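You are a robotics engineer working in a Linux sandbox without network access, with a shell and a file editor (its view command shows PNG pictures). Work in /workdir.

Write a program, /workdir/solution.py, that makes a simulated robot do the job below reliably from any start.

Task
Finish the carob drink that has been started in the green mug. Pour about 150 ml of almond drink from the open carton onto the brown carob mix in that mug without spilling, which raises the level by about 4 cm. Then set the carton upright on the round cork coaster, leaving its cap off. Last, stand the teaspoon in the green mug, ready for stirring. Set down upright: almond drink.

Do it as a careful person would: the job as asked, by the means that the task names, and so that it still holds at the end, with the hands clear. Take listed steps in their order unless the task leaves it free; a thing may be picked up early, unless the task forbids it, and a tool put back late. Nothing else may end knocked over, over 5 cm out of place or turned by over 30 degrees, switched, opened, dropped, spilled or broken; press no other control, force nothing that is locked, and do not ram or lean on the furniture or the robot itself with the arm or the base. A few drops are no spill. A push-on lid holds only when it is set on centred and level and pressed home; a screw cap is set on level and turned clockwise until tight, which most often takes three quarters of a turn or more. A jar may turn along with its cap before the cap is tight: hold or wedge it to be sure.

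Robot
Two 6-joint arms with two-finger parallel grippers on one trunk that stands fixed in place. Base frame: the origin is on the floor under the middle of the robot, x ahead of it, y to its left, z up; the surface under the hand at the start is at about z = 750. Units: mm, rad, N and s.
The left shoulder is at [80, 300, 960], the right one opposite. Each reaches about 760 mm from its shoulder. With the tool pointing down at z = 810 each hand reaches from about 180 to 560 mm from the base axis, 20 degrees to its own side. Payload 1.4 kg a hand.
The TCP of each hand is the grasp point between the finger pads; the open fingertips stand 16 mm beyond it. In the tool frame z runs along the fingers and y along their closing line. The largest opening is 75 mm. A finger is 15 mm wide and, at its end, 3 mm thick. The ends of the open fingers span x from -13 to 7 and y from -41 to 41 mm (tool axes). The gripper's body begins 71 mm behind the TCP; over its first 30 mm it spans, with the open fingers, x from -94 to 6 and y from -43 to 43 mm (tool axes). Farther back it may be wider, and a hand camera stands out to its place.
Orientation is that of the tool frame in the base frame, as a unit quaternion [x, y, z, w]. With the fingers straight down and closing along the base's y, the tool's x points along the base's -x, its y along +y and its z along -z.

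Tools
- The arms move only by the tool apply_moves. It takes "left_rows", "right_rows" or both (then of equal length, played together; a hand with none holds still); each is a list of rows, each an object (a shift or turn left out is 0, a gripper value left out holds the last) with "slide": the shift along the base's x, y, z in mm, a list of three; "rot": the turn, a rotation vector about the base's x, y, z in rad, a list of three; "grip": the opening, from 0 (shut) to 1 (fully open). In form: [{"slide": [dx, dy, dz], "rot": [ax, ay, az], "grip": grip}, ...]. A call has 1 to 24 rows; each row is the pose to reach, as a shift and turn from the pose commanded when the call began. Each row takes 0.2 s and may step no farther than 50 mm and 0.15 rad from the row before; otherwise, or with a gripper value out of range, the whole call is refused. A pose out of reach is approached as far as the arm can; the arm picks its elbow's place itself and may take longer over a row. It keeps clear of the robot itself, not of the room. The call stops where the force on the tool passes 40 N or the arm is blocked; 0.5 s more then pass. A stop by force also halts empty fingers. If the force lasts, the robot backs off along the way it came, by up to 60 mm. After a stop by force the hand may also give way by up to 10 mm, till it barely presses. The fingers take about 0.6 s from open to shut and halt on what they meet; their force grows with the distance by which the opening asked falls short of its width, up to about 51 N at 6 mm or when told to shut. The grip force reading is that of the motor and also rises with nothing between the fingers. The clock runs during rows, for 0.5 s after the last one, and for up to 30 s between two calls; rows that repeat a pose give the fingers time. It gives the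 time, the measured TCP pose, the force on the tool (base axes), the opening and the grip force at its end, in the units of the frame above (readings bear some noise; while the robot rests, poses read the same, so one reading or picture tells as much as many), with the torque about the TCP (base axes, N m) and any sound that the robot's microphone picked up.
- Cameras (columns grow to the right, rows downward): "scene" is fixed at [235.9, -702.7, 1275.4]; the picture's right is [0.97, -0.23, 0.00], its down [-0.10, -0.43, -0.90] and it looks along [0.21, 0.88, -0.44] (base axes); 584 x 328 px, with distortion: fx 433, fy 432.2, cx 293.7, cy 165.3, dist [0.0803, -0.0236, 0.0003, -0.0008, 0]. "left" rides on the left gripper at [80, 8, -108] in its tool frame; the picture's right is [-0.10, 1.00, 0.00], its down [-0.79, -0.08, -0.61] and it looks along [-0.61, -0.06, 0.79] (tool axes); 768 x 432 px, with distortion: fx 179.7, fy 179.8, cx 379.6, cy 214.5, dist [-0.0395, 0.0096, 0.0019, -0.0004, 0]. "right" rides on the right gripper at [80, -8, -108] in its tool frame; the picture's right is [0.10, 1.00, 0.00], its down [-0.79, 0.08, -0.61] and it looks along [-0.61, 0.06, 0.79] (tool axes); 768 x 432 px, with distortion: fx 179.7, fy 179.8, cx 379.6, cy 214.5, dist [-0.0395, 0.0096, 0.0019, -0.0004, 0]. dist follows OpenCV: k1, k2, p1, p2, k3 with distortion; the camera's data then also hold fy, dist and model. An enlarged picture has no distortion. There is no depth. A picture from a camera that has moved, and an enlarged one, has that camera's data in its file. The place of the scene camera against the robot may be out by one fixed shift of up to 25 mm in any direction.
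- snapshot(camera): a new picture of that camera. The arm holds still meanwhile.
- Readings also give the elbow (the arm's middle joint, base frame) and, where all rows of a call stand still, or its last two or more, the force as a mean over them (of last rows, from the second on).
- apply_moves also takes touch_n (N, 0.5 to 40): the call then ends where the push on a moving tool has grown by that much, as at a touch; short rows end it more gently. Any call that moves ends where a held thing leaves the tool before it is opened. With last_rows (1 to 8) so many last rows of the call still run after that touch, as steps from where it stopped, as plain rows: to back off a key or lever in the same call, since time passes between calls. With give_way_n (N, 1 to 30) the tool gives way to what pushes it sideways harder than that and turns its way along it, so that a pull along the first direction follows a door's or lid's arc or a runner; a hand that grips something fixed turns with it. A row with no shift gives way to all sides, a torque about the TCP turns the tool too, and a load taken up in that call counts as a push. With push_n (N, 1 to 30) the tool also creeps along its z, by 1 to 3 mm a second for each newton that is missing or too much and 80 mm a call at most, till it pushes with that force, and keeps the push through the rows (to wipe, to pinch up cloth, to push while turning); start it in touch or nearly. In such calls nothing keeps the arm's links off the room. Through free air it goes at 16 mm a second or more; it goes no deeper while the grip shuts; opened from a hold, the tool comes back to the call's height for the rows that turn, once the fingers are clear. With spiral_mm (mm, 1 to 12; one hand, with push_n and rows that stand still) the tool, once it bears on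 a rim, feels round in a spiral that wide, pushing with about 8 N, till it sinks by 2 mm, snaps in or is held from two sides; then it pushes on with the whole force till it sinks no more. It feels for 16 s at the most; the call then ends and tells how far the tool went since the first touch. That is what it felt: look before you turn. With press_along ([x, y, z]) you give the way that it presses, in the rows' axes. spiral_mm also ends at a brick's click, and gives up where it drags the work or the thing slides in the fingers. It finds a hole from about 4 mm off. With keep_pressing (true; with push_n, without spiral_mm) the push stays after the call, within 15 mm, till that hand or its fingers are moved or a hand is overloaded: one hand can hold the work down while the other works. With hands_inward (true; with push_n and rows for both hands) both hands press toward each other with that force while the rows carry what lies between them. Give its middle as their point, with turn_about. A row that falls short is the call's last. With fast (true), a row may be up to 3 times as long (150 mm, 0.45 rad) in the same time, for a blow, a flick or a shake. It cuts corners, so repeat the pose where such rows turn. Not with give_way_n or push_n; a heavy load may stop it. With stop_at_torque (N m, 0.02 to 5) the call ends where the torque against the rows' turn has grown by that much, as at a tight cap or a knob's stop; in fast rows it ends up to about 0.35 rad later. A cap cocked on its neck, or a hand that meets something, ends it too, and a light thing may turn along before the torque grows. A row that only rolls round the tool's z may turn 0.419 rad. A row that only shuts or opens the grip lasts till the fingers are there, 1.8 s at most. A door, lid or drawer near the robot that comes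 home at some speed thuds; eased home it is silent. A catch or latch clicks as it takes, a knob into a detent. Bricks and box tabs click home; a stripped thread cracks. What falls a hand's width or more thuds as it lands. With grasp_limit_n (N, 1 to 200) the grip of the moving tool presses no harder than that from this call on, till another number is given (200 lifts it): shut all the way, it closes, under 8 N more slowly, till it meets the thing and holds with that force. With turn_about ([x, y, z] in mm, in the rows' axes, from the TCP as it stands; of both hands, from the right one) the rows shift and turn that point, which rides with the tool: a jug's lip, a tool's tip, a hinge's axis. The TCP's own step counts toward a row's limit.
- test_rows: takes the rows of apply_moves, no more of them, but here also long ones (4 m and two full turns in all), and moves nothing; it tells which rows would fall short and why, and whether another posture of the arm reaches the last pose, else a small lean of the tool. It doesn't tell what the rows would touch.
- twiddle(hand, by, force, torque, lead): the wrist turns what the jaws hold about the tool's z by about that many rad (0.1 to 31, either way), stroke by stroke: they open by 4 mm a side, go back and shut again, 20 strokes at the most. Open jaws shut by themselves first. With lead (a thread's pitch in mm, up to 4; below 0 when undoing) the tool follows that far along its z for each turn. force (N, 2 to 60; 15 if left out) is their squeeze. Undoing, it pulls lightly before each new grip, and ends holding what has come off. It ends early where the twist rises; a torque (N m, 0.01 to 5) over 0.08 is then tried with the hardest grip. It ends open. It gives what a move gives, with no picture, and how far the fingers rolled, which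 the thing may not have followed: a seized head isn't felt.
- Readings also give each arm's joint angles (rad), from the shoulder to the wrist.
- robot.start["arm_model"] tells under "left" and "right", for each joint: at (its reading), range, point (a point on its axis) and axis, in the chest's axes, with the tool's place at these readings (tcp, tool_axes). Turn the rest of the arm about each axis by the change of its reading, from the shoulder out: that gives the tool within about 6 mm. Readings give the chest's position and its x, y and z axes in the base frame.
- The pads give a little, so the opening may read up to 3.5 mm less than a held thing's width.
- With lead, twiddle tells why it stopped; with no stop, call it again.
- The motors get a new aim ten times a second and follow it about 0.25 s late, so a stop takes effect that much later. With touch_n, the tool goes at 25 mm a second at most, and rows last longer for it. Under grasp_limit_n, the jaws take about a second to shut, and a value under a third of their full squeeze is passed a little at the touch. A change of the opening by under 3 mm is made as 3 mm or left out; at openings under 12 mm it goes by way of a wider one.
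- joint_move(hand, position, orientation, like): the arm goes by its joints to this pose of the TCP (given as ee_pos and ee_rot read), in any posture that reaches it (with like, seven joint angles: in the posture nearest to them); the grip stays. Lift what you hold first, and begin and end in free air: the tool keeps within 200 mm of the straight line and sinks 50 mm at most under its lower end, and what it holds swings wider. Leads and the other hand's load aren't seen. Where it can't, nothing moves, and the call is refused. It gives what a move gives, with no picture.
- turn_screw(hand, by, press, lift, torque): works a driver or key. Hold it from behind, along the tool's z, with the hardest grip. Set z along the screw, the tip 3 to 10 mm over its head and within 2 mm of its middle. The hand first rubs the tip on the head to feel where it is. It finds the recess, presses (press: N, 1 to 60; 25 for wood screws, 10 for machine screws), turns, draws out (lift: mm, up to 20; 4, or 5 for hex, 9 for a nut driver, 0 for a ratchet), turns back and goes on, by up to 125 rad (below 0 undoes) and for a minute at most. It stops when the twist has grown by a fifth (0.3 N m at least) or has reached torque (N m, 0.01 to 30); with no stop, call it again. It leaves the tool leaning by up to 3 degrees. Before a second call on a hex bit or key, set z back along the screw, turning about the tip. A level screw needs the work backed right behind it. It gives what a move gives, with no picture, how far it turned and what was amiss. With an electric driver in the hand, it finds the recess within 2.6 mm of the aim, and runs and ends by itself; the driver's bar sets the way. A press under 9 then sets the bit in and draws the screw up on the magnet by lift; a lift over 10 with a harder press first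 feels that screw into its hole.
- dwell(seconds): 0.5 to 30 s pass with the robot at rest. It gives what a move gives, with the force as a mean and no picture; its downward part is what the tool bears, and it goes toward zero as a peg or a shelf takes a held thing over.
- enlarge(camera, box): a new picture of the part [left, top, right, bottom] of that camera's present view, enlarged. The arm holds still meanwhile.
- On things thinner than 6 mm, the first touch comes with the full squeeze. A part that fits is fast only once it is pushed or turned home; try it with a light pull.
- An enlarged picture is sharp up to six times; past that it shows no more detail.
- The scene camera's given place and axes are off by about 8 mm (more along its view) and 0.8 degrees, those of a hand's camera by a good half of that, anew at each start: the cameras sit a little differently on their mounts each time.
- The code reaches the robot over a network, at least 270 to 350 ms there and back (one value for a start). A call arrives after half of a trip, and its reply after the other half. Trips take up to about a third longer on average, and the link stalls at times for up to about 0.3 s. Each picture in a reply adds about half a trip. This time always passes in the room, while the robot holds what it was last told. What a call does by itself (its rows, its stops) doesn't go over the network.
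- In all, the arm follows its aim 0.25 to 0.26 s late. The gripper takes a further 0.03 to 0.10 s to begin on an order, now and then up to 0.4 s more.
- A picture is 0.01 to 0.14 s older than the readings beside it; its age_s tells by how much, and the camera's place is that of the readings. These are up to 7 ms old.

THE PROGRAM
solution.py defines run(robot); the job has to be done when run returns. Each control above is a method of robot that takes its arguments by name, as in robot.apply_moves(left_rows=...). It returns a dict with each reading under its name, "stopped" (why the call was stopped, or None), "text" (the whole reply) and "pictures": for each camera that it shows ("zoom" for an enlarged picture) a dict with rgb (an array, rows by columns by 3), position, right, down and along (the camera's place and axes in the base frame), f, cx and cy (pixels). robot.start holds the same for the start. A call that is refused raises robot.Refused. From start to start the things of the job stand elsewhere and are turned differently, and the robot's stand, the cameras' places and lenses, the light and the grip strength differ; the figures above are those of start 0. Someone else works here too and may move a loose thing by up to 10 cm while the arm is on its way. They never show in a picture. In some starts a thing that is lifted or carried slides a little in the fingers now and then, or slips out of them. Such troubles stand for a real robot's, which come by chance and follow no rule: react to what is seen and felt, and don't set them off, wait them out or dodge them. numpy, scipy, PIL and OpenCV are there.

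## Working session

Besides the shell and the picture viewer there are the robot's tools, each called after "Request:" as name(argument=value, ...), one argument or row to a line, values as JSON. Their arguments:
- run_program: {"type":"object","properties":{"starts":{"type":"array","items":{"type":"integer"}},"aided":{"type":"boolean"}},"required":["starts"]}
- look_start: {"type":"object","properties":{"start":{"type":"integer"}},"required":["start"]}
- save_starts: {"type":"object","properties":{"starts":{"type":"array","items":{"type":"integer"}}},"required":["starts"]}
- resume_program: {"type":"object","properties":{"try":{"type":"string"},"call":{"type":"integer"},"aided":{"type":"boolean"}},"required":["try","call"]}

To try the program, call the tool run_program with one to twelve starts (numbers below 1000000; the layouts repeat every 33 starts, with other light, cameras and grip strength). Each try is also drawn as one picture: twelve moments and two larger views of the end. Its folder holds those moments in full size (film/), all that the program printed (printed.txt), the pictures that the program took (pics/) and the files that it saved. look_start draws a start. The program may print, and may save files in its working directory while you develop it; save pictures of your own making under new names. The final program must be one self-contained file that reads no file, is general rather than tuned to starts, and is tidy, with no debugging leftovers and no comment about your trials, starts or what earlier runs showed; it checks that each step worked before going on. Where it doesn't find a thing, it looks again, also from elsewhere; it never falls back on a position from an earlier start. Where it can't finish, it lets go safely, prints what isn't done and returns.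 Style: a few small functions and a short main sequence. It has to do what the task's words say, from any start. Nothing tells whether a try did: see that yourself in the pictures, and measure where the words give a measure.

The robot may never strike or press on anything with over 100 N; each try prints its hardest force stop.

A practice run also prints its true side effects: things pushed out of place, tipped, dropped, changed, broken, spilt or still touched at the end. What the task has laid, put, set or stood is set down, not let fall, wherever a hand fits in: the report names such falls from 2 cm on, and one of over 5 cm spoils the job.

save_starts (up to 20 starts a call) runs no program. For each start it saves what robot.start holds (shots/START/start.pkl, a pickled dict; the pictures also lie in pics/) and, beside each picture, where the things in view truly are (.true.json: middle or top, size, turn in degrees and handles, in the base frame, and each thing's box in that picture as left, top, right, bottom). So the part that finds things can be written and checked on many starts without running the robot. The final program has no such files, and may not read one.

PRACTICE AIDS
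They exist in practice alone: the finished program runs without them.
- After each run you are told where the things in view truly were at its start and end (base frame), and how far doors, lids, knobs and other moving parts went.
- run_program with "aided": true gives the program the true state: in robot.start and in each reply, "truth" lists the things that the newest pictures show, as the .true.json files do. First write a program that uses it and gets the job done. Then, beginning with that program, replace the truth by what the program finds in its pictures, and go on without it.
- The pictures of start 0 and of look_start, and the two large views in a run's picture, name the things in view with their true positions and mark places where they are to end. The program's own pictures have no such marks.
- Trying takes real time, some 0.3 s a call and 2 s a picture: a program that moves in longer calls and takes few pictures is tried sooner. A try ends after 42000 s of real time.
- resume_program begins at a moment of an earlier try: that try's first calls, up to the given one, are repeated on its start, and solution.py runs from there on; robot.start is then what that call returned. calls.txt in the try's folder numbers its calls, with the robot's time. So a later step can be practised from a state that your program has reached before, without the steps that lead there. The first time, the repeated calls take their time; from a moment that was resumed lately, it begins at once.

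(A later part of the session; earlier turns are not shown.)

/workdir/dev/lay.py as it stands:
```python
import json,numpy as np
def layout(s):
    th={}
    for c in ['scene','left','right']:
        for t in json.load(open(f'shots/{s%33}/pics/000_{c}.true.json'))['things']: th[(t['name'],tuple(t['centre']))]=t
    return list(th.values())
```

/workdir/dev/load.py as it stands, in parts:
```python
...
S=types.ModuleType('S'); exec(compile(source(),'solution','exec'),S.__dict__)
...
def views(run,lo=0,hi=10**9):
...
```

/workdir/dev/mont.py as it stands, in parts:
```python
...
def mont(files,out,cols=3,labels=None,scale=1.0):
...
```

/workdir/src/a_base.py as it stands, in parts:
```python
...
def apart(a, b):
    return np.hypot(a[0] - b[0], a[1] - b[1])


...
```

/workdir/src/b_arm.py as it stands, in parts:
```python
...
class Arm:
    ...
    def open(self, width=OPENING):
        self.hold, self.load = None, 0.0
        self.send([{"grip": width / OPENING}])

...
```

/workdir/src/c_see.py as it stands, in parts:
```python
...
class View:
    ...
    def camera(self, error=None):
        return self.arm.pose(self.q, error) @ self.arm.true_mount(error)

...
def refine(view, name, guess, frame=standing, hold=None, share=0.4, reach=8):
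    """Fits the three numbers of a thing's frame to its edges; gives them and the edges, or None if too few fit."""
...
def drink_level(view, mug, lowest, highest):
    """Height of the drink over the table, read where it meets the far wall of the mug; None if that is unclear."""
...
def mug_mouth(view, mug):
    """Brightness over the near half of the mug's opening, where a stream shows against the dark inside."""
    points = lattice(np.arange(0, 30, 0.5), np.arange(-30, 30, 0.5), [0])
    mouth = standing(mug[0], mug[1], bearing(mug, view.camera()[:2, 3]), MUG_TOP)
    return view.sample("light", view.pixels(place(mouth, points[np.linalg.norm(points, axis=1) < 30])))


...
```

```bash
cd /workdir; cat runs/014_start11/trace.txt | cut -c1-220; echo; cat runs/014_start0/trace.txt | cut -c1-200
```

```text
[0] > survey t=0.0
[25] survey [('coaster', 'err [-2.  4.]'), ('mug', 'err [0. 4.]'), ('carton', 'err [0. 3.] 1deg'), True, True]
[25] > pour_drink t=50.0
[25] > take_carton t=50.0
[28] sight left carton [558. 244.] err [0. 3.] -0deg
[35] grasp_carton True pitch 40 hold-grip [ 1. -0.  5.] w 63.4
[40] sight left carton [569. 259.] err [0. 2.] -0deg
[47] grasp_carton True pitch 18 hold-grip [-1. -0. -1.] w 58.6
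[51] watch_mug level 23.2 t=103.1 err [-0.  1.] tilt 1.7 load 7.5 w 59.3 | true-est own [ -4.  -1. -43.] tilt 1
[52] carry off [16. -4. 40.] tilt 9.8 load 2.6 w 58.3 | true-est own [ -5.  -5. -75.] tilt 5
[53] watch_mug level 23.5 t=112.1 err [-0.  1.] tilt 9.8 load 2.6 w 58.3 | true-est own [ -5.  -5. -75.] tilt 5
[55] watch_mug level 22.6 t=116.9 err [-0.  1.] tilt 41.5 load 1.3 w 58.3 | true-est own [ 14.  -5. -71.] tilt 40
[57] watch_mug level 22.8 t=118.7 err [-1.  1.] tilt 50.6 load 0.8 w 58.3 | true-est own [ 25.  -4. -68.] tilt 47
[59] watch_mug level 23.0 t=120.5 err [-1.  0.] tilt 53.1 load 0.5 w 58.3 | true-est own [ 26.  -4. -68.] tilt 50
[61] watch_mug level 22.5 t=122.1 err [-1.  0.] tilt 56.2 load 0.4 w 58.3 | true-est own [ 27.  -4. -68.] tilt 53
[63] watch_mug level 23.1 t=123.8 err [-1.  0.] tilt 60.5 load 1.0 w 58.3 | true-est own [ 33.  -3. -65.] tilt 56
[65] watch_mug level 23.3 t=125.4 err [-1.  0.] tilt 63.4 load 2.0 w 58.3 | true-est own [ 33.  -4. -64.] tilt 59
[67] watch_mug level 22.0 t=127.0 err [-1.  0.] tilt 67.4 load 3.7 w 58.3 | true-est own [ 38.  -5. -63.] tilt 61
[69] watch_mug level 22.6 t=128.7 err [-1.  0.] tilt 70.3 load 5.9 w 58.3 | true-est own [ 39.  -4. -65.] tilt 63
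[71] watch_mug level 22.5 t=130.3 err [-1.  0.] tilt 74.3 load 8.0 w 58.3 | true-est own [ 42.  -6. -64.] tilt 65
[73] watch_mug level 22.9 t=132.0 err [-1. -0.] tilt 78.0 load 8.2 w 58.3 | true-est own [ 45.  -7. -62.] tilt 68
[75] watch_mug level 23.3 t=133.6 err [-1. -0.] tilt 81.0 load 7.9 w 58.3 | true-est own [ 45.  -8. -62.] tilt 71
[77] watch_mug level 22.7 t=135.2 err [-1. -0.] tilt 84.5 load 8.0 w 58.3 | true-est own [ 52.  -7. -57.] tilt 73
[78] !! stopped stopped in row 1 (left hand): the held thing left the tool; the commanded pose is now the measured one
[78] pour_drink raised the left hand lost what it held
[78] > let_go t=137.8
[82] > pour_drink t=149.0
[82] > take_carton t=149.0
[85] sight left carton NONE
[86] sight left carton NONE
[87] sight left carton NONE
[88] sight left carton NONE
[89] sight left carton NONE
[91] sight left carton NONE
[92] sight left carton NONE
[93] sight left carton NONE
[94] sight left carton NONE
[96] sight left carton NONE
[97] sight left carton NONE
[98] sight left carton NONE
[99] sight left carton NONE
[100] sight left carton NONE
[102] sight left carton NONE
[103] sight left carton NONE
[104] sight left carton NONE
[105] sight left carton NONE
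[106] sight left carton NONE
[107] sight left carton NONE
[107] take_carton raised the carton was not found
[107] pour_drink raised the carton was not found
[107] > let_go t=
[109] > pour_drink t=178.1
[109] > take_carton t=178.1
[112] sight left carton NONE
[113] sight left carton NONE
[114] sight left carton NONE
[115] sight left carton NONE
[116] sight left carton NONE
[118] sight left carton NONE
[119] sight left carton NONE
[120] sight left carton NONE
[121] sight left carton NONE
[123] sight left carton NONE
[124] sight left carton NONE
[125] sight left carton NONE
[126] sight left carton NONE
[127] sight left carton NONE
[129] sight left carton NONE
[130] sight left carton NONE
[131] sight left carton NONE
[132] sight left carton NONE
[133] sight left carton NONE
[134] sight left carton NONE
[134] take_carton raised the carton was not found
[134] pour_drink raised the carton was not found
[134] > let_go t=
[136] > pour_drink t=207.7
[136] > take_carton t=207.7
[139] sight left carton NONE
[140] sight left carton NONE
[141] sight left carton NONE
[142] sight left carton NONE
[143] sight left carton NONE
[145] sight left carton NONE
[146] sight left carton NONE
[147] sight left carton NONE
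[148] sight left carton NONE
[149] sight left carton NONE
[151] sight left carton NONE
[152] sight left carton NONE
[153] sight left carton NONE
[154] sight left carton NONE
[155] sight left carton NONE
[157] sight left carton NONE
[158] sight left carton NONE
[159] sight left carton NONE
[160] sight left carton NONE
[161] sight left carton NONE
[162] sight left carton NONE
[162] take_carton raised the carton was not found
[162] pour_drink raised the carton was not found
[162] > let_go t=

[0] > survey t=0.0
[25] survey [('mug', 'err [-2.  3.]'), ('coaster', 'err [-2.  2.]'), ('carton', 'err [1. 1.] 0deg'), True, True]
[25] > pour_drink t=48.9
[25] > take_carton t=48.9
[28] sight left carton [356. 240.] err [ 1. -1.] -1deg
[35] grasp_carton True pitch 22 hold-grip [ 1. -0. -2.] w 58.5
[39] watch_mug level 22.8 t=80.7 err [-2.  4.] tilt 0.8 load 7.6 w 58.5 | true-est own [-2.  2. -3.] tilt 0
[40] carry off [1. 1. 2.] tilt 1.3 load 7.4 w 58.5 | true-est own [-4.  2. -5.] tilt 2
[41] watch_mug level 23.1 t=87.7 err [-2.  4.] tilt 1.3 load 7.4 w 58.5 | true-est own [-4.  2. -5.] tilt 2
[43] watch_mug level 22.9 t=92.2 err [-2.  4.] tilt 46.0 load 7.8 w 58.5 | true-est own [-0. -1. -6.] tilt 46
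[45] watch_mug level 23.1 t=93.8 err [-2.  4.] tilt 49.7 load 7.9 w 58.5 | true-est own [ 0. -1. -7.] tilt 50
[47] watch_mug level 23.6 t=95.3 err [-2.  4.] tilt 52.8 load 7.5 w 58.5 | true-est own [ 0. -2. -7.] tilt 53
[49] watch_mug level 22.8 t=96.8 err [-2.  4.] tilt 56.3 load 6.8 w 58.5 | true-est own [ 0. -2. -5.] tilt 56
[51] watch_mug level 24.8 t=98.3 err [-1.  4.] tilt 60.1 load 7.2 w 58.5 | true-est own [ 1. -2. -5.] tilt 60
[53] watch_mug level 23.5 t=99.8 err [-1.  5.] tilt 63.7 load 7.2 w 58.5 | true-est own [ 0. -2. -5.] tilt 63
[55] watch_mug level 24.5 t=101.3 err [-1.  5.] tilt 67.1 load 7.0 w 58.5 | true-est own [ 1. -2. -6.] tilt 67
[57] watch_mug level 23.6 t=102.8 err [-1.  5.] tilt 70.4 load 7.4 w 58.5 | true-est own [ 1. -2. -6.] tilt 70
[59] watch_mug level 23.0 t=104.3 err [-1.  5.] tilt 74.0 load 7.0 w 58.5 | true-est own [ 2. -3. -5.] tilt 74
[61] watch_mug level 24.6 t=105.8 err [-1.  5.] tilt 77.6 load 7.1 w 58.5 | true-est own [ 2. -4. -5.] tilt 78
[63] watch_mug level 27.0 t=107.5 err [-1.  5.] tilt 81.4 load 7.5 w 58.5 | true-est own [ 2. -3. -4.] tilt 81
[65] watch_mug level 31.5 t=109.0 err [-1.  5.] tilt 82.5 load 7.5 w 58.5 | true-est own [ 2. -3. -5.] tilt 82
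[67] watch_mug level None t=110.5 err [-1.  5.] tilt 84.1 load 7.3 w 58.5 | true-est own [ 3. -3. -4.] tilt 84
[70] watch_mug level 34.2 t=116.5 err [-1.  5.] tilt 1.1 load 7.5 w 58.5 | true-est own [ -2.   0. -10.] tilt 1
[72] watch_mug level 32.8 t=116.5 err [-3.  3.] tilt 1.1 load 7.5 w 58.5 | true-est own [ -2.   0. -10.] tilt 1
[73] carry off [5. 1. 7.] tilt 1.5 load 6.3 w 58.5 | true-est own [ -3.   2. -10.] tilt 2
[74] watch_mug level 32.7 t=120.2 err [-3.  3.] tilt 1.5 load 6.3 w 58.5 | true-est own [ -3.   2. -10.] tilt 2
[76] watch_mug level 32.8 t=124.7 err [-4.  3.] tilt 45.8 load 7.1 w 58.5 | true-est own [  0.  -1. -12.] tilt 45
[78] watch_mug level 32.5 t=126.2 err [-4.  2.] tilt 49.7 load 7.2 w 58.5 | true-est own [  1.  -1. -13.] tilt 49
[80] watch_mug level 32.6 t=127.8 err [-4.  2.] tilt 52.8 load 6.9 w 58.5 | true-est own [  0.  -2. -12.] tilt 52
[82] watch_mug level 32.8 t=129.3 err [-4.  2.] tilt 56.5 load 6.5 w 58.5 | true-est own [  1.  -2. -13.] tilt 56
[84] watch_mug level 32.9 t=130.9 err [-4.  2.] tilt 60.0 load 6.5 w 58.5 | true-est own [  3.  -4. -14.] tilt 59
[86] watch_mug level 32.9 t=132.4 err [-4.  2.] tilt 63.5 load 6.5 w 58.5 | true-est own [  2.  -3. -14.] tilt 62
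[88] watch_mug level 33.4 t=133.9 err [-4.  2.] tilt 66.7 load 6.6 w 58.5 | true-est own [  3.  -3. -14.] tilt 65
[90] watch_mug level 33.2 t=135.4 err [-4.  2.] tilt 70.9 load 6.4 w 58.5 | true-est own [  3.  -4. -14.] tilt 70
[92] watch_mug level 32.2 t=136.9 err [-4.  2.] tilt 73.8 load 6.7 w 58.5 | true-est own [  3.  -3. -14.] tilt 73
[94] watch_mug level 33.3 t=138.4 err [-4.  1.] tilt 77.8 load 7.0 w 58.5 | true-est own [  4.  -4. -13.] tilt 76
[96] watch_mug level 33.6 t=139.9 err [-4.  1.] tilt 81.4 load 7.1 w 58.5 | true-est own [  4.  -4. -13.] tilt 80
[98] watch_mug level 35.3 t=141.4 err [-4.  1.] tilt 84.4 load 6.9 w 58.5 | true-est own [  4.  -3. -14.] tilt 83
[100] watch_mug level 39.3 t=142.9 err [-4.  1.] tilt 88.1 load 6.9 w 58.5 | true-est own [  4.  -4. -13.] tilt 87
[102] watch_mug level 51.9 t=144.4 err [-4.  1.] tilt 89.2 load 6.6 w 58.5 | true-est own [  5.  -4. -13.] tilt 88
[105] watch_mug level 60.8 t=151.2 err [-4.  1.] tilt 0.3 load 6.4 w 58.5 | true-est own [ -1.   0. -12.] tilt 2
[105] > set_carton_on_coaster t=
[107] sight right coaster [588. 176.] err [-2. -0.]
[109] carry off [5. 3. 9.] tilt 1.6 load 5.5 w 58.5 | true-est own [ -1.   4. -15.] tilt 3
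[114] set_down [598. 173.] aim [588. 176.]
[117] sight left carton [603. 175.] err [ 6. -4.] -1deg
[118] > stand_spoon t=176.6
[118] > take_spoon t=176.6
[120] spoon score 0.81
[120] sight right spoon [381. -80.] err [-1.  1.] 3deg
[123] spoon score 0.79
[123] sight right spoon [379. -75.] err [-3.  6.] 0deg
[130] touch_down off [-0. -1. -7.]
[133] grasp_spoon True z [ 34.  -0. -94.] w 7.8
[137] sight left mug [408.  73.] err [-1.  1.]
```

View /workdir/runs/014_start11/film.png

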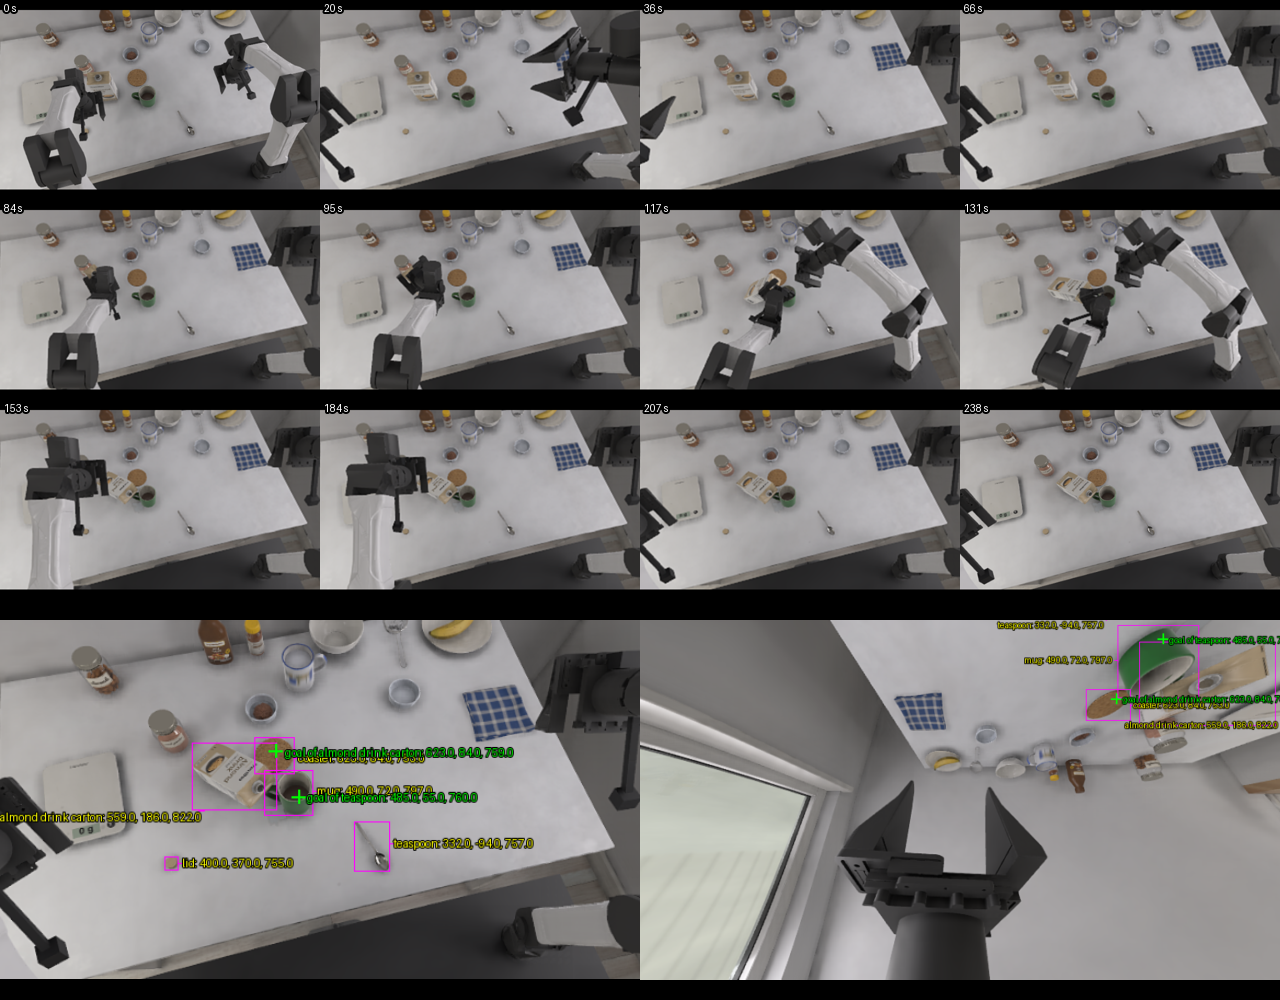

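```bash
cd /workdir; cat > dev/calls.py <<'E'
import sys,glob,pickle,numpy as np
np.set_printoptions(precision=1,suppress=True)
run=glob.glob(f'/workdir/runs/{sys.argv[1]}*')[0]; log=pickle.load(open(run+'/log.pkl','rb')); base=pickle.load(open(run+'/states.pkl','rb'))[2]
lo,hi=map(int,sys.argv[2].split('-')); h=sys.argv[3] if len(sys.argv)>3 else 'left'; thing=sys.argv[4] if len(sys.argv)>4 else 'almond drink carton'
for i,(n,kw,r) in enumerate(log,base):
    if lo<=i<=hi:
        t=[t for t in r.get('truth') or [] if t['name']==thing]
        tt=f"true {t[0]['centre']} yaw {t[0]['yaw']} tilt {t[0].get('tilt')}" if t else ''
        if n=='apply_moves': print(i,[f'{k}:{len(v) if isinstance(v,list) else v}' for k,v in kw.items()],'t',r['clock'],r[h+'_ee_pos'],'F',r[h+'_force'],'w',r[h+'_grip_width'],'gf',r[h+'_gripper_force'],r['stopped'] or '',tt)
        else: print(i,n,kw.get('camera'),tt)
E
python3 dev/calls.py 014_start11 28-56; echo; python3 dev/calls.py 014_start0 33-41;  echo; grep -v "spoon score" runs/014_start3/trace.txt | cut -c1-150 | awk 'NR<=14 || /carry|set_down|grasp|sight/'; grep watch runs/014_start3/trace.txt | tail -8;  grep -E "watch|carry|set_down" runs/014_start4/trace.txt | tail -14
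```

```text
28 enlarge left true [558.0, 241.0, 851.0] yaw -98.0 tilt 0
29 ['left_rows:12'] t 72.7 [556.6, 206.5, 996.1] F [3.0, -1.2, 0.3] w 74.9 gf 0.2  true [558.0, 241.0, 851.0] yaw -98.0 tilt 0
30 ['left_rows:1'] t 74.0 [553.7, 206.5, 957.8] F [12.3, -5.5, 3.2] w 74.9 gf 0.0  true [558.0, 241.0, 851.0] yaw -98.0 tilt 0
31 enlarge left true [558.0, 241.0, 851.0] yaw -98.0 tilt 0
32 ['left_rows:1'] t 75.7 [551.0, 201.2, 960.1] F [10.9, -6.1, 3.6] w 74.9 gf 0.0  true [558.0, 241.0, 851.0] yaw -98.0 tilt 0
33 ['left_rows:4'] t 77.5 [550.7, 202.7, 901.3] F [3.0, -2.9, 2.1] w 74.9 gf 0.1  true [558.0, 241.0, 851.0] yaw -98.0 tilt 0
34 ['left_rows:1'] t 78.5 [550.4, 202.1, 891.3] F [1.1, -1.2, 2.1] w 74.9 gf 0.0  true [558.0, 241.0, 851.0] yaw -98.0 tilt 0
35 ['left_rows:1', 'grasp_limit_n:24'] t 80.1 [547.0, 203.9, 889.4] F [4.6, -5.6, 3.9] w 63.4 gf 20.6  true [560.0, 242.0, 852.0] yaw -102.0 tilt 1
36 ['left_rows:14'] t 83.8 [534.8, 232.0, 888.0] F [0.3, -2.0, 2.9] w 60.5 gf 22.4  true [573.0, 254.0, 852.0] yaw -150.0 tilt 2
37 ['left_rows:1'] t 85.1 [534.8, 227.5, 887.0] F [0.4, -0.2, 2.8] w 74.6 gf 0.5  true [572.0, 254.0, 852.0] yaw -149.0 tilt 2
38 ['left_rows:5'] t 86.9 [537.0, 223.2, 977.6] F [-3.2, 0.7, -3.3] w 74.4 gf 0.0  true [569.0, 257.0, 851.0] yaw -145.0 tilt 0
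39 ['left_rows:4'] t 88.6 [514.8, 239.9, 1107.0] F [-10.6, 1.1, -8.9] w 74.4 gf 0.1  true [569.0, 257.0, 851.0] yaw -145.0 tilt 0
40 enlarge left true [569.0, 257.0, 851.0] yaw -145.0 tilt 0
41 ['left_rows:9'] t 92.2 [564.3, 254.5, 985.2] F [-0.1, 1.2, -0.9] w 74.4 gf 0.1  true [569.0, 257.0, 851.0] yaw -145.0 tilt 0
42 ['left_rows:1'] t 93.3 [562.4, 251.7, 978.9] F [1.5, -1.2, 2.5] w 74.4 gf 0.0  true [569.0, 257.0, 851.0] yaw -145.0 tilt 0
43 enlarge left true [569.0, 257.0, 851.0] yaw -145.0 tilt 0
44 ['left_rows:1'] t 95.0 [561.3, 251.0, 957.7] F [-5.3, 2.5, -0.4] w 74.4 gf 0.0  true [569.0, 257.0, 851.0] yaw -145.0 tilt 0
45 ['left_rows:5'] t 96.9 [560.3, 249.7, 875.1] F [0.5, 0.4, 2.4] w 74.4 gf 0.0  true [569.0, 257.0, 851.0] yaw -145.0 tilt 0
46 ['left_rows:1'] t 97.9 [560.8, 248.6, 864.6] F [-4.2, 2.1, 2.5] w 74.4 gf 0.0  true [569.0, 257.0, 851.0] yaw -145.0 tilt 0
47 ['left_rows:1', 'grasp_limit_n:24'] t 100.0 [560.5, 248.7, 865.0] F [0.0, 0.0, 1.8] w 58.6 gf 23.4  true [569.0, 256.0, 852.0] yaw -145.0 tilt 0
48 ['left_rows:5'] t 101.8 [565.2, 247.6, 882.6] F [-3.0, 2.1, -7.4] w 58.3 gf 22.9  true [573.0, 255.0, 867.0] yaw -145.0 tilt 0
49 ['left_rows:2'] t 103.1 [563.8, 250.3, 906.4] F [-0.6, 1.0, -5.5] w 59.3 gf 0.4  true [570.0, 256.0, 858.0] yaw -145.0 tilt 0
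50 ['right_rows:14'] t 107.3 [567.9, 250.7, 922.5] F [1.4, 0.4, -5.6] w 58.8 gf 24.0  true [571.0, 254.0, 852.0] yaw -145.0 tilt 1
51 enlarge right true [571.0, 254.0, 852.0] yaw -145.0 tilt 1
52 ['left_rows:17'] t 112.1 [526.2, 214.6, 938.6] F [1.4, -0.3, 0.6] w 58.3 gf 23.5  true [544.0, 210.0, 853.0] yaw 149.0 tilt 5
53 enlarge right true [544.0, 210.0, 853.0] yaw 149.0 tilt 5
54 ['left_rows:17'] t 116.9 [495.3, 119.4, 915.3] F [-3.9, 1.6, -0.3] w 58.3 gf 23.6  true [529.0, 162.0, 846.0] yaw 150.0 tilt 40
55 enlarge right true [529.0, 162.0, 846.0] yaw 150.0 tilt 40
56 ['left_rows:2'] t 118.7 [497.3, 140.4, 901.1] F [-3.5, -1.0, 3.5] w 58.3 gf 23.1  true [540.0, 189.0, 840.0] yaw 147.0 tilt 47

33 ['left_rows:4'] t 75.0 [353.1, 248.5, 879.6] F [-0.4, 1.6, 1.9] w 74.9 gf 0.1  true [355.0, 241.0, 851.0] yaw -67.0 tilt 0
34 ['left_rows:1'] t 76.1 [350.2, 247.9, 868.7] F [-0.8, -0.6, 1.7] w 74.9 gf 0.1  true [355.0, 241.0, 851.0] yaw -67.0 tilt 0
35 ['left_rows:1', 'grasp_limit_n:24'] t 77.9 [352.0, 248.3, 867.5] F [2.1, 3.7, -0.7] w 58.5 gf 24.0  true [355.0, 241.0, 852.0] yaw -67.0 tilt 0
36 ['left_rows:5'] t 79.7 [348.6, 245.5, 888.7] F [0.1, 1.5, -10.0] w 58.5 gf 24.1  true [350.0, 238.0, 871.0] yaw -67.0 tilt 2
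37 ['left_rows:1'] t 80.7 [352.8, 247.6, 904.1] F [-1.6, -1.6, -10.7] w 58.5 gf 23.8  true [354.0, 239.0, 887.0] yaw -67.0 tilt 0
38 ['right_rows:13'] t 84.4 [352.8, 247.5, 904.3] F [-0.9, 0.4, -8.8] w 58.5 gf 23.5  true [355.0, 239.0, 887.0] yaw -67.0 tilt 0
39 enlarge right true [355.0, 239.0, 887.0] yaw -67.0 tilt 0
40 ['left_rows:10'] t 87.7 [446.4, 239.8, 891.6] F [-3.2, 0.2, -6.1] w 58.5 gf 23.9  true [452.0, 236.0, 883.0] yaw -35.0 tilt 2
41 enlarge right true [452.0, 236.0, 883.0] yaw -35.0 tilt 2

[0] > survey t=0.0
[1] !! left hand out of reach, approached as far as the arm can row 2 (row 2: joint 4 at its end (1 is at the shoulder); short by 10.0 mm and 0.0 rad)
[25] survey [('mug', 'err [-4.  0.]'), ('coaster', 'err [-5. -1.]'), ('carton', 'err [2. 2.] -0deg'), True, True]
[25] > pour_drink t=49.8
[25] > take_carton t=49.8
[28] sight left carton [396. 212.] err [-0.  3.] -0deg
[35] grasp_carton True pitch 60 hold-grip [ 0. -0. -3.] w 58.1
[40] sight left carton [400. 209.] err [0. 2.] -1deg
[47] grasp_carton True pitch 18 hold-grip [-0. -0. -2.] w 58.2
[51] watch_mug level 23.3 t=104.2 err [-2. -0.] tilt 0.9 load 8.3 w 58.2 | true-est own [ 1.  1. -2.] tilt 1
[52] carry off [ 1.  0. 12.] tilt 1.2 load 6.9 w 58.2 | true-est own [-0.  2. -2.] tilt 1
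[53] watch_mug level 23.4 t=111.4 err [-2. -0.] tilt 1.2 load 6.9 w 58.2 | true-est own [-0.  2. -2.] tilt 1
[55] watch_mug level 23.6 t=115.9 err [-3. -1.] tilt 44.8 load 6.8 w 58.2 | true-est own [ 3. -4.  1.] tilt 45
[57] watch_mug level 23.3 t=117.6 err [-3. -1.] tilt 49.7 load 6.7 w 58.2 | true-est own [ 3. -4.  1.] tilt 50
[85] carry off [-0. -0. -0.] tilt 0.5 load 6.1 w 58.2 | true-est own [ 2.  0. -5.] tilt 1
[119] sight right coaster [659.  38.] err [-1. -0.]
[121] carry off [-1.  3.  2.] tilt 1.0 load 5.0 w 57.9 | true-est own [ -1.   3. -11.] tilt 1
[126] set_down [663.  35.] aim [659.  38.]
[129] sight left carton [672.  35.] err [ 8. -4.] -1deg
[132] sight right spoon NONE
[133] sight right spoon NONE
[134] sight right spoon NONE
[135] sight right spoon NONE
[136] sight right spoon NONE
[138] sight right spoon [ 594. -220.] err [-7. -4.] -5deg
[142] sight right spoon [ 602. -220.] err [ 0. -4.] -2deg
[151] grasp_spoon True z [ 34.  -0. -94.] w 7.4
[155] sight left mug [452. -33.] err [-3.  0.]
[102] watch_mug level 35.0 t=162.0 err [-1. -1.] tilt 70.8 load 6.8 w 58.2 | true-est own [ 4. -4.  0.] tilt 71
[104] watch_mug level 35.3 t=163.7 err [-1. -1.] tilt 74.2 load 6.8 w 58.2 | true-est own [ 4. -3.  0.] tilt 74
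[106] watch_mug level 34.8 t=165.3 err [-1. -1.] tilt 77.4 load 6.8 w 58.2 | true-est own [ 3. -4.  1.] tilt 78
[108] watch_mug level 35.4 t=167.0 err [-1. -1.] tilt 81.4 load 6.7 w 58.2 | true-est own [ 4. -4.  1.] tilt 82
[110] watch_mug level 36.8 t=168.8 err [-1. -1.] tilt 84.8 load 6.7 w 58.2 | true-est own [ 3. -3.  1.] tilt 85
[112] watch_mug level 41.0 t=170.6 err [-1. -1.] tilt 88.1 load 6.8 w 58.2 | true-est own [ 4. -3.  2.] tilt 88
[114] watch_mug level 52.5 t=172.5 err [-2. -1.] tilt 89.2 load 6.0 w 58.2 | true-est own [ 3. -4.  2.] tilt 89
[117] watch_mug level 59.5 t=179.8 err [-2. -1.] tilt 0.8 load 5.2 w 58.2 | true-est own [ 2. -1. -4.] tilt 1
[72] watch_mug level 22.6 t=127.5 err [-3. -2.] tilt 63.6 load 8.4 w 58.3 | true-est own [ 5. -8. -1.] tilt 63
[74] watch_mug level 20.8 t=129.1 err [-3. -2.] tilt 66.8 load 8.4 w 58.3 | true-est own [ 4. -8. -1.] tilt 66
[76] watch_mug level 22.3 t=130.8 err [-3. -3.] tilt 70.7 load 8.6 w 58.3 | true-est own [ 4. -8. -2.] tilt 70
[78] watch_mug level 19.9 t=132.4 err [-3. -3.] tilt 74.0 load 8.8 w 58.6 | true-est own [ 5. -8. -1.] tilt 73
[80] watch_mug level 22.8 t=134.0 err [-3. -3.] tilt 77.8 load 9.1 w 58.6 | true-est own [ 5. -8.  0.] tilt 77
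[82] watch_mug level 23.4 t=135.6 err [-3. -3.] tilt 81.3 load 8.9 w 58.6 | true-est own [ 5. -8.  1.] tilt 80
[84] watch_mug level 29.5 t=137.3 err [-3. -3.] tilt 82.3 load 8.9 w 58.6 | true-est own [ 5. -8. -0.] tilt 81
[86] watch_mug level 37.1 t=138.9 err [-3. -3.] tilt 83.8 load 8.5 w 58.6 | true-est own [ 5. -8.  0.] tilt 83
[88] watch_mug level 44.1 t=140.5 err [-3. -3.] tilt 84.7 load 8.2 w 58.3 | true-est own [ 4. -8.  1.] tilt 84
[90] watch_mug level 52.0 t=142.2 err [-3. -3.] tilt 85.9 load 7.7 w 58.3 | true-est own [ 4. -7.  1.] tilt 85
[92] watch_mug level 60.1 t=143.8 err [-3. -3.] tilt 87.0 load 7.4 w 58.3 | true-est own [ 5. -7.  1.] tilt 86
[95] watch_mug level 63.7 t=149.9 err [-3. -3.] tilt 1.0 load 6.2 w 58.3 | true-est own [ 2. -1. -8.] tilt 3
[99] carry off [2. 1. 1.] tilt 0.7 load 6.1 w 58.3 | true-est own [  2.  -2. -11.] tilt 0
[104] set_down [449. 126.] aim [448. 132.]
```

```bash
cd /workdir; cat dev/mont.py; cat > dev/rp.py <<'E'
import sys,glob,pickle; sys.path.insert(0,'/workdir/dev')
from mont import mont
run=glob.glob(f'/workdir/runs/{sys.argv[1]}*')[0]; log=pickle.load(open(run+'/log.pkl','rb')); base=pickle.load(open(run+'/states.pkl','rb'))[2]
cam=sys.argv[2]
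F={i:r['pictures'][cam]['rgb'][...,::-1] for i,(n,kw,r) in enumerate(log,base) if cam in (r.get('pictures') or {})}
sel=[]
for part in sys.argv[3].split(','):
    a,*b=part.split('-'); sel+=[i for i in F if int(a)<=i<=int(b[0] if b else a)]
print(sel)
crop=eval(sys.argv[6]) if len(sys.argv)>6 else (0,0,768,435)
mont([F[i][crop[1]:crop[3],crop[0]:crop[2]].copy() for i in sel],'/workdir/dev/m.png',int(sys.argv[4]) if len(sys.argv)>4 else 3,sel,float(sys.argv[5]) if len(sys.argv)>5 else 0.6)
E
python3 - <<'E'
import pickle
log=pickle.load(open('/workdir/runs/014_start11/log.pkl','rb'))
for i in (47,48,50): print(i,list(log[i][2].keys()), list(log[i][2]['pictures']))
print(log[49][2]['text'][:1500])
E
ls -la runs/014_start11 runs/014_start11/pics | head -30
```

```text
import cv2,numpy as np,sys
def mont(files,out,cols=3,labels=None,scale=1.0):
    ims=[cv2.imread(f) if isinstance(f,str) else f.copy() for f in files]
    ims=[cv2.resize(i,None,fx=scale,fy=scale,interpolation=cv2.INTER_AREA if scale<1 else cv2.INTER_CUBIC) if scale!=1 else i for i in ims]
    h=max(i.shape[0] for i in ims); w=max(i.shape[1] for i in ims)
    rows=(len(ims)+cols-1)//cols
    M=np.zeros((rows*h,cols*w,3),np.uint8)
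    for k,i in enumerate(ims):
        if labels: cv2.putText(i,str(labels[k]),(4,16),0,0.55,(0,255,255),2)
        M[k//cols*h:k//cols*h+i.shape[0],k%cols*w:k%cols*w+i.shape[1]]=i
    cv2.imwrite(out,M)
if __name__=='__main__':
    out=sys.argv[1]; cols=int(sys.argv[2]); sc=float(sys.argv[3]); fs=sys.argv[4:]
    mont(fs,out,cols,[f.split('/')[-1][:-4] for f in fs],sc)
47 ['stopped', 'text', 'clock', 'left_ee_pos', 'left_ee_rot', 'left_force', 'left_mean force', 'left_wrist_torque', 'left_grip_width', 'left_gripper_force', 'left_joint angles', 'left_elbow', 'right_ee_pos', 'right_ee_rot', 'right_force', 'right_mean force', 'right_wrist_torque', 'right_grip_width', 'right_gripper_force', 'right_joint angles', 'right_elbow', "left joints allow a turn about the tool's z of", 'chest position', 'chest axes', 'truth', 'pictures'] []
48 ['stopped', 'text', 'clock', 'left_ee_pos', 'left_ee_rot', 'left_force', 'left_wrist_torque', 'left_grip_width', 'left_gripper_force', 'left_joint angles', 'left_elbow', 'right_ee_pos', 'right_ee_rot', 'right_force', 'right_wrist_torque', 'right_grip_width', 'right_gripper_force', 'right_joint angles', 'right_elbow', "left joints allow a turn about the tool's z of", 'chest position', 'chest axes', 'truth', 'pictures'] []
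50 ['stopped', 'text', 'clock', 'left_ee_pos', 'left_ee_rot', 'left_force', 'left_wrist_torque', 'left_grip_width', 'left_gripper_force', 'left_joint angles', 'left_elbow', 'right_ee_pos', 'right_ee_rot', 'right_force', 'right_wrist_torque', 'right_grip_width', 'right_gripper_force', 'right_joint angles', 'right_elbow', "right joints allow a turn about the tool's z of", 'chest position', 'chest axes', 'truth', 'pictures'] []
clock: 103.1
left_ee_pos: [563.8, 250.3, 906.4]
left_ee_rot: [-0.238, 0.769, 0.182, 0.565]
left_force: [-0.6, 1.0, -5.5]
left_wrist_torque: [-0.03, -0.05, -0.1]
left_grip_width: 59.3
left_gripper_force: 0.4
left_joint angles: [0.335, 0.499, 0.0, 1.995, -0.436, 2.459, 0.379]
left_elbow: [197.9, 252.0, 1192.0]
right_ee_pos: [352.0, -361.2, 1168.6]
right_ee_rot: [0.096, 0.945, -0.034, 0.312]
right_force: [1.8, -1.1, 2.3]
right_wrist_torque: [0.04, -0.01, 0.06]
right_grip_width: 74.9
right_gripper_force: 0.0
right_joint angles: [-0.206, -0.079, 0.0, 1.18, 1.403, 1.573, -0.003]
right_elbow: [59.1, -300.1, 1223.0]
left joints allow a turn about the tool's z of: [2.443, -1.571]
chest position: [0.1, 0.0, 960.2]
chest axes: [[1.0, 0.0, 0.0], [0.0, 1.0, 0.0], [0.0, 0.0, 1.0]]
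runs/014_start11:
total 126496
drwxr-xr-x  4 agent agent     4096 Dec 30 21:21 .
drwxr-xr-x 24 agent agent     4096 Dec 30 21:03 ..
-rw-r--r--  1 agent agent     3412 Jan  1  1970 calls.txt
drwxr-xr-x  2 agent agent     4096 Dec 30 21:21 film
-rw-r--r--  1 agent agent  1211691 Jan  1  1970 film.png
-rw-r--r--  1 agent agent 94210756 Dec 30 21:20 log.pkl
drwxr-xr-x  2 agent agent    12288 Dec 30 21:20 pics
-rw-r--r--  1 agent agent      375 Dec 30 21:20 printed.txt
-rw-r--r--  1 agent agent    63057 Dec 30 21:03 solution.py
-rw-r--r--  1 agent agent 33997657 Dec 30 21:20 states.pkl
-rw-r--r--  1 agent agent     4564 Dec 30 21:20 trace.txt

runs/014_start11/pics:
total 38760
drwxr-xr-x 2 agent agent  12288 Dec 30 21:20 .
drwxr-xr-x 4 agent agent   4096 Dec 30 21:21 ..
-rw-r--r-- 1 agent agent    274 Jan  1  1970 000_left.json
-rw-r--r-- 1 agent agent 410006 Jan  1  1970 000_left.png
-rw-r--r-- 1 agent agent    275 Jan  1  1970 000_right.json
-rw-r--r-- 1 agent agent 368497 Jan  1  1970 000_right.png
-rw-r--r-- 1 agent agent    273 Jan  1  1970 000_scene.json
-rw-r--r-- 1 agent agent 242111 Jan  1  1970 000_scene.png
-rw-r--r-- 1 agent agent    196 Jan  1  1970 006_zoom.json
-rw-r--r-- 1 agent agent 391344 Jan  1  1970 006_zoom.png
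-rw-r--r-- 1 agent agent    197 Jan  1  1970 007_zoom.json
-rw-r--r-- 1 agent agent 377804 Jan  1  1970 007_zoom.png
-rw-r--r-- 1 agent agent    196 Jan  1  1970 010_zoom.json
-rw-r--r-- 1 agent agent 381155 Jan  1  1970 010_zoom.png
```

```bash
cd /workdir; ls -la --time-style=full-iso runs/014_*/log.pkl runs/013_*/log.pkl; df -h . | tail -1; du -sh runs; cat runs/014_start0/calls.txt | sed -n '1,12p'; python3 dev/pics.py 014_start0 "59,63,65,67,70,100,102,105" 4 0.42
```

```text
-rw-r--r-- 1 agent agent 42066150 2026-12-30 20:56:54.064082269 +0000 runs/013_start27/log.pkl
-rw-r--r-- 1 agent agent 38972617 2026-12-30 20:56:14.712084037 +0000 runs/013_start4/log.pkl
-rw-r--r-- 1 agent agent 62158864 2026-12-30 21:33:30.411983634 +0000 runs/014_start0/log.pkl
-rw-r--r-- 1 agent agent 94210756 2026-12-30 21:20:51.484017716 +0000 runs/014_start11/log.pkl
-rw-r--r-- 1 agent agent 69241819 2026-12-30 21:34:26.059981135 +0000 runs/014_start3/log.pkl
-rw-r--r-- 1 agent agent 65190687 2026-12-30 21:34:39.239980543 +0000 runs/014_start4/log.pkl
/dev/vda        252G  2.7G   79G   4% /
1.2G	runs
1 2.4 s apply_moves
2 4.9 s apply_moves
3 6.8 s apply_moves
4 8.9 s apply_moves
5 9.2 s enlarge
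6 9.8 s enlarge
7 14.0 s apply_moves
8 14.3 s enlarge
9 20.1 s apply_moves
10 20.4 s enlarge
11 22.2 s apply_moves
12 22.5 s enlarge
```

View /workdir/dev/m.png

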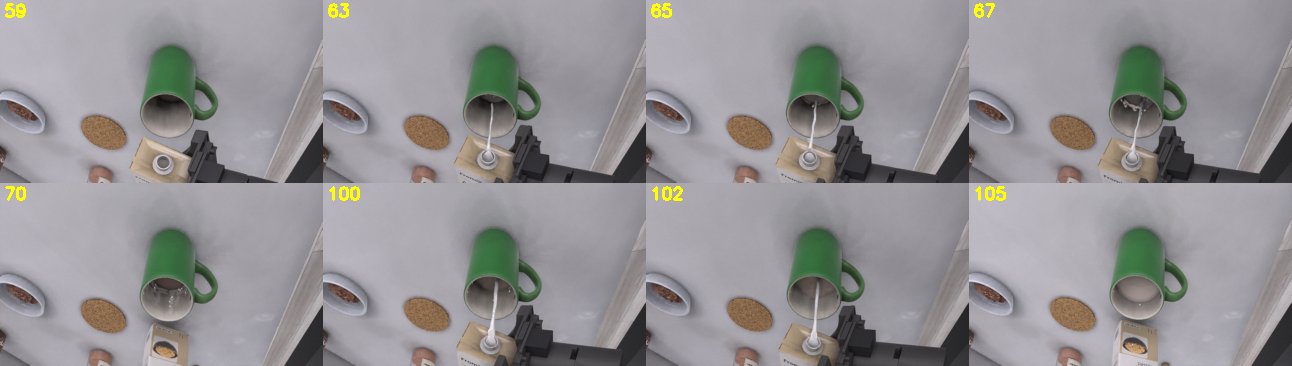

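```bash
cd /workdir; python3 dev/pics.py 014_start0 "41,59,61,63,65,67,70,98,100,102,105" 6 1.1 "(310,170,500,400)"
```

```text
(no output)
```

View /workdir/dev/m.png

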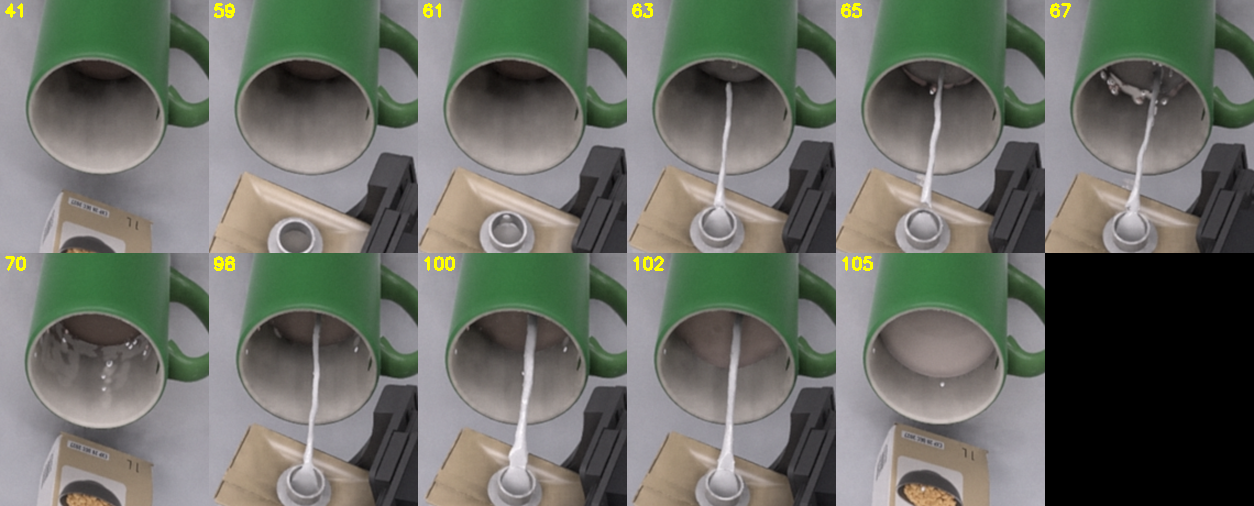

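```bash
cd /workdir; grep -v "spoon score" runs/014_start4/trace.txt | cut -c1-150 | grep -v "level 2[0-9]\.[0-9] t=1[12][0-9]" ; python3 - <<'E'
import pickle,glob,numpy as np
for run in sorted(glob.glob('/workdir/runs/01[2-4]*')):
    log=pickle.load(open(run+'/log.pkl','rb')); out=[]
    for i,(n,kw,r) in enumerate(log):
        if n=='apply_moves':
            for h in ('left','right'):
                w,f=r[h+'_grip_width'],r[h+'_gripper_force']
                if (55<w<66 and f<18) or (w<15 and f<30): out.append((i,h,w,f))
    print(run[-14:],out)
E
```

```text
[0] > survey t=0.0
[25] survey [('mug', 'err [-0.  2.]'), ('coaster', 'err [0. 3.]'), ('carton', 'err [8. 0.] -1deg'), True, True]
[25] > pour_drink t=50.6
[25] > take_carton t=50.6
[28] sight left carton [488. 290.] err [5. 0.] -0deg
[35] grasp_carton True pitch 18 hold-grip [ 0. -0. -1.] w 58.3
[39] watch_mug level 21.7 t=85.4 err [-3. -0.] tilt 0.0 load 9.7 w 58.3 | true-est own [-3.  2. -5.] tilt 1
[40] carry off [5. 1. 4.] tilt 0.4 load 9.2 w 58.3 | true-est own [ 1. -1. -4.] tilt 0
[41] watch_mug level 22.3 t=92.4 err [-2.  0.] tilt 0.4 load 9.2 w 58.3 | true-est own [ 1. -1. -4.] tilt 0
[43] watch_mug level 21.5 t=97.1 err [-2.  0.] tilt 45.4 load 8.4 w 58.3 | true-est own [ 2. -8.  1.] tilt 45
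[45] watch_mug level 21.0 t=98.7 err [-1.  0.] tilt 49.7 load 9.1 w 58.3 | true-est own [ 3. -7.  2.] tilt 49
[47] watch_mug level 20.5 t=100.3 err [-1.  0.] tilt 53.2 load 8.9 w 58.3 | true-est own [ 3. -8.  1.] tilt 53
[49] watch_mug level 21.4 t=102.0 err [-1.  0.] tilt 56.5 load 8.9 w 58.3 | true-est own [ 3. -8.  1.] tilt 56
[51] watch_mug level 25.5 t=103.6 err [-1.  0.] tilt 59.7 load 8.7 w 58.3 | true-est own [ 2. -8.  2.] tilt 59
[53] watch_mug level 23.7 t=105.3 err [-1.  1.] tilt 61.3 load 8.6 w 58.3 | true-est own [ 3. -8.  1.] tilt 61
[59] carry off [2. 0. 4.] tilt 0.9 load 7.7 w 58.3 | true-est own [ 0.  1. -4.] tilt 1
[76] watch_mug level 22.3 t=130.8 err [-3. -3.] tilt 70.7 load 8.6 w 58.3 | true-est own [ 4. -8. -2.] tilt 70
[78] watch_mug level 19.9 t=132.4 err [-3. -3.] tilt 74.0 load 8.8 w 58.6 | true-est own [ 5. -8. -1.] tilt 73
[80] watch_mug level 22.8 t=134.0 err [-3. -3.] tilt 77.8 load 9.1 w 58.6 | true-est own [ 5. -8.  0.] tilt 77
[82] watch_mug level 23.4 t=135.6 err [-3. -3.] tilt 81.3 load 8.9 w 58.6 | true-est own [ 5. -8.  1.] tilt 80
[84] watch_mug level 29.5 t=137.3 err [-3. -3.] tilt 82.3 load 8.9 w 58.6 | true-est own [ 5. -8. -0.] tilt 81
[86] watch_mug level 37.1 t=138.9 err [-3. -3.] tilt 83.8 load 8.5 w 58.6 | true-est own [ 5. -8.  0.] tilt 83
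[88] watch_mug level 44.1 t=140.5 err [-3. -3.] tilt 84.7 load 8.2 w 58.3 | true-est own [ 4. -8.  1.] tilt 84
[90] watch_mug level 52.0 t=142.2 err [-3. -3.] tilt 85.9 load 7.7 w 58.3 | true-est own [ 4. -7.  1.] tilt 85
[92] watch_mug level 60.1 t=143.8 err [-3. -3.] tilt 87.0 load 7.4 w 58.3 | true-est own [ 5. -7.  1.] tilt 86
[95] watch_mug level 63.7 t=149.9 err [-3. -3.] tilt 1.0 load 6.2 w 58.3 | true-est own [ 2. -1. -8.] tilt 3
[95] > set_carton_on_coaster t=
[97] sight right coaster [448. 132.] err [-2.  1.]
[99] carry off [2. 1. 1.] tilt 0.7 load 6.1 w 58.3 | true-est own [  2.  -2. -11.] tilt 0
[104] set_down [449. 126.] aim [448. 132.]
[107] sight left carton [459. 127.] err [ 9. -2.] 1deg
[108] > stand_spoon t=178.3
[108] > take_spoon t=178.3
[110] sight right spoon NONE
[111] sight right spoon NONE
[112] sight right spoon NONE
[113] sight right spoon NONE
[114] sight right spoon NONE
[116] sight right spoon NONE
[117] sight right spoon NONE
[118] sight right spoon NONE
[119] sight right spoon [ 247. -220.] err [-3.  5.] -5deg
[122] sight right spoon [ 246. -223.] err [-4.  2.] -2deg
[127] touch_down off [-2. -1. -2.]
[130] grasp_spoon True z [ 34.  -0. -94.] w 7.2
[134] sight left mug [411.   8.] err [2. 1.]
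ns/012_start27 []
ns/013_start27 []
uns/013_start4 []
uns/014_start0 []
ns/014_start11 [(49, 'left', 59.3, 0.4)]
uns/014_start3 []
uns/014_start4 []
```

```bash
cd /workdir; cat > dev/t.py <<'E'
import sys; sys.path.insert(0,'/workdir/dev')
from load import *
np.set_printoptions(precision=2,suppress=True,linewidth=200)
for run,lo,hi in (('014_start0',41,105),('014_start3',53,117),('014_start4',41,95)):
    V,P=views(run,lo,hi); dark=None; out=[]
    for i,v in V.items():
        mug=S.refine(v,'mug',v.p.spots['mug'])[0]; m=S.mug_mouth(v,mug); eye=v.camera()[:3,3]
        if dark is None: dark=m; print(run,'elev',np.degrees(np.arctan2(eye[2]-825,S.apart(eye,mug))).round(),'dist',np.linalg.norm(eye-np.r_[mug[:2],825]).round(),'f',v.lens['f'])
        l=S.drink_level(v,mug,10,70); t=[t for t in P[i].r['truth'] if 'carton' in t['name']]
        out.append(f"{i}:{t[0]['tilt'] if t else ''}:{np.mean(m>dark+0.45):.2f}:{l and round(l,1)}")
    print(' '.join(out))
E
python3 dev/t.py; python3 dev/pics.py 014_start4 "41,51,53,78,82,84,86,88,92,95" 5 1.1 "(290,150,520,400)"
```

```text
014_start0 elev 48.0 dist 337.0 f 456.6
41:2:0.00:23.1 43:46:0.00:22.5 45:50:0.00:22.8 47:53:0.00:23.3 49:56:0.00:22.2 51:60:0.00:24.3 53:63:0.00:23.2 55:67:0.00:24.1 57:70:0.00:22.8 59:74:0.00:22.3 61:78:0.00:23.8 63:81:0.08:26.5 65:82:0.14:30.8 67:84:0.24:None 70:1:0.22:33.6 72:1:0.20:32.8 74:2:0.19:32.8 76:45:0.15:33.1 78:49:0.13:32.8 80:52:0.14:32.8 82:56:0.11:33.2 84:59:0.14:33.2 86:62:0.11:33.6 88:65:0.09:34.1 90:70:0.09:34.0 92:73:0.09:33.1 94:76:0.10:34.0 96:80:0.10:34.2 98:83:0.16:36.0 100:87:0.25:40.1 102:88:0.33:52.5 105:2:0.59:61.5
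014_start3 elev 51.0 dist 399.0 f 566.6
53:1:0.00:23.4 55:45:0.00:23.8 57:50:0.00:23.7 59:54:0.00:22.9 61:57:0.00:24.1 63:60:0.00:24.4 65:64:0.00:22.9 67:68:0.00:24.6 69:71:0.00:24.2 71:75:0.00:24.1 73:78:0.03:26.3 75:82:0.09:26.7 77:85:0.17:30.3 79:86:0.31:None 82:1:0.21:34.8 84:1:0.29:35.3 86:1:0.18:35.2 88:45:0.17:35.1 90:50:0.18:35.5 92:53:0.17:35.3 94:57:0.18:34.6 96:60:0.16:35.2 98:64:0.17:35.1 100:68:0.16:34.6 102:71:0.17:34.8 104:74:0.11:35.1 106:78:0.13:34.8 108:82:0.14:35.4 110:85:0.26:36.9 112:88:0.34:41.0 114:89:0.45:52.5 117:1:0.68:59.5
014_start4 elev 48.0 dist 336.0 f 450.6
41:0:0.00:22.0 43:45:0.00:20.9 45:49:0.00:20.4 47:53:0.00:19.7 49:56:0.00:20.7 51:59:0.00:24.5 53:61:0.00:22.8 56:1:0.00:22.7 58:1:0.00:23.3 60:1:0.00:23.0 62:45:0.00:22.4 64:49:0.00:21.9 66:52:0.00:22.3 68:55:0.00:20.7 70:59:0.00:22.6 72:63:0.00:22.6 74:66:0.00:21.1 76:70:0.00:22.4 78:73:0.00:20.2 80:77:0.01:23.0 82:80:0.19:23.6 84:81:0.20:30.0 86:83:0.25:37.6 88:84:0.21:44.5 90:85:0.29:52.5 92:86:0.36:60.6 95:3:0.45:63.9
```

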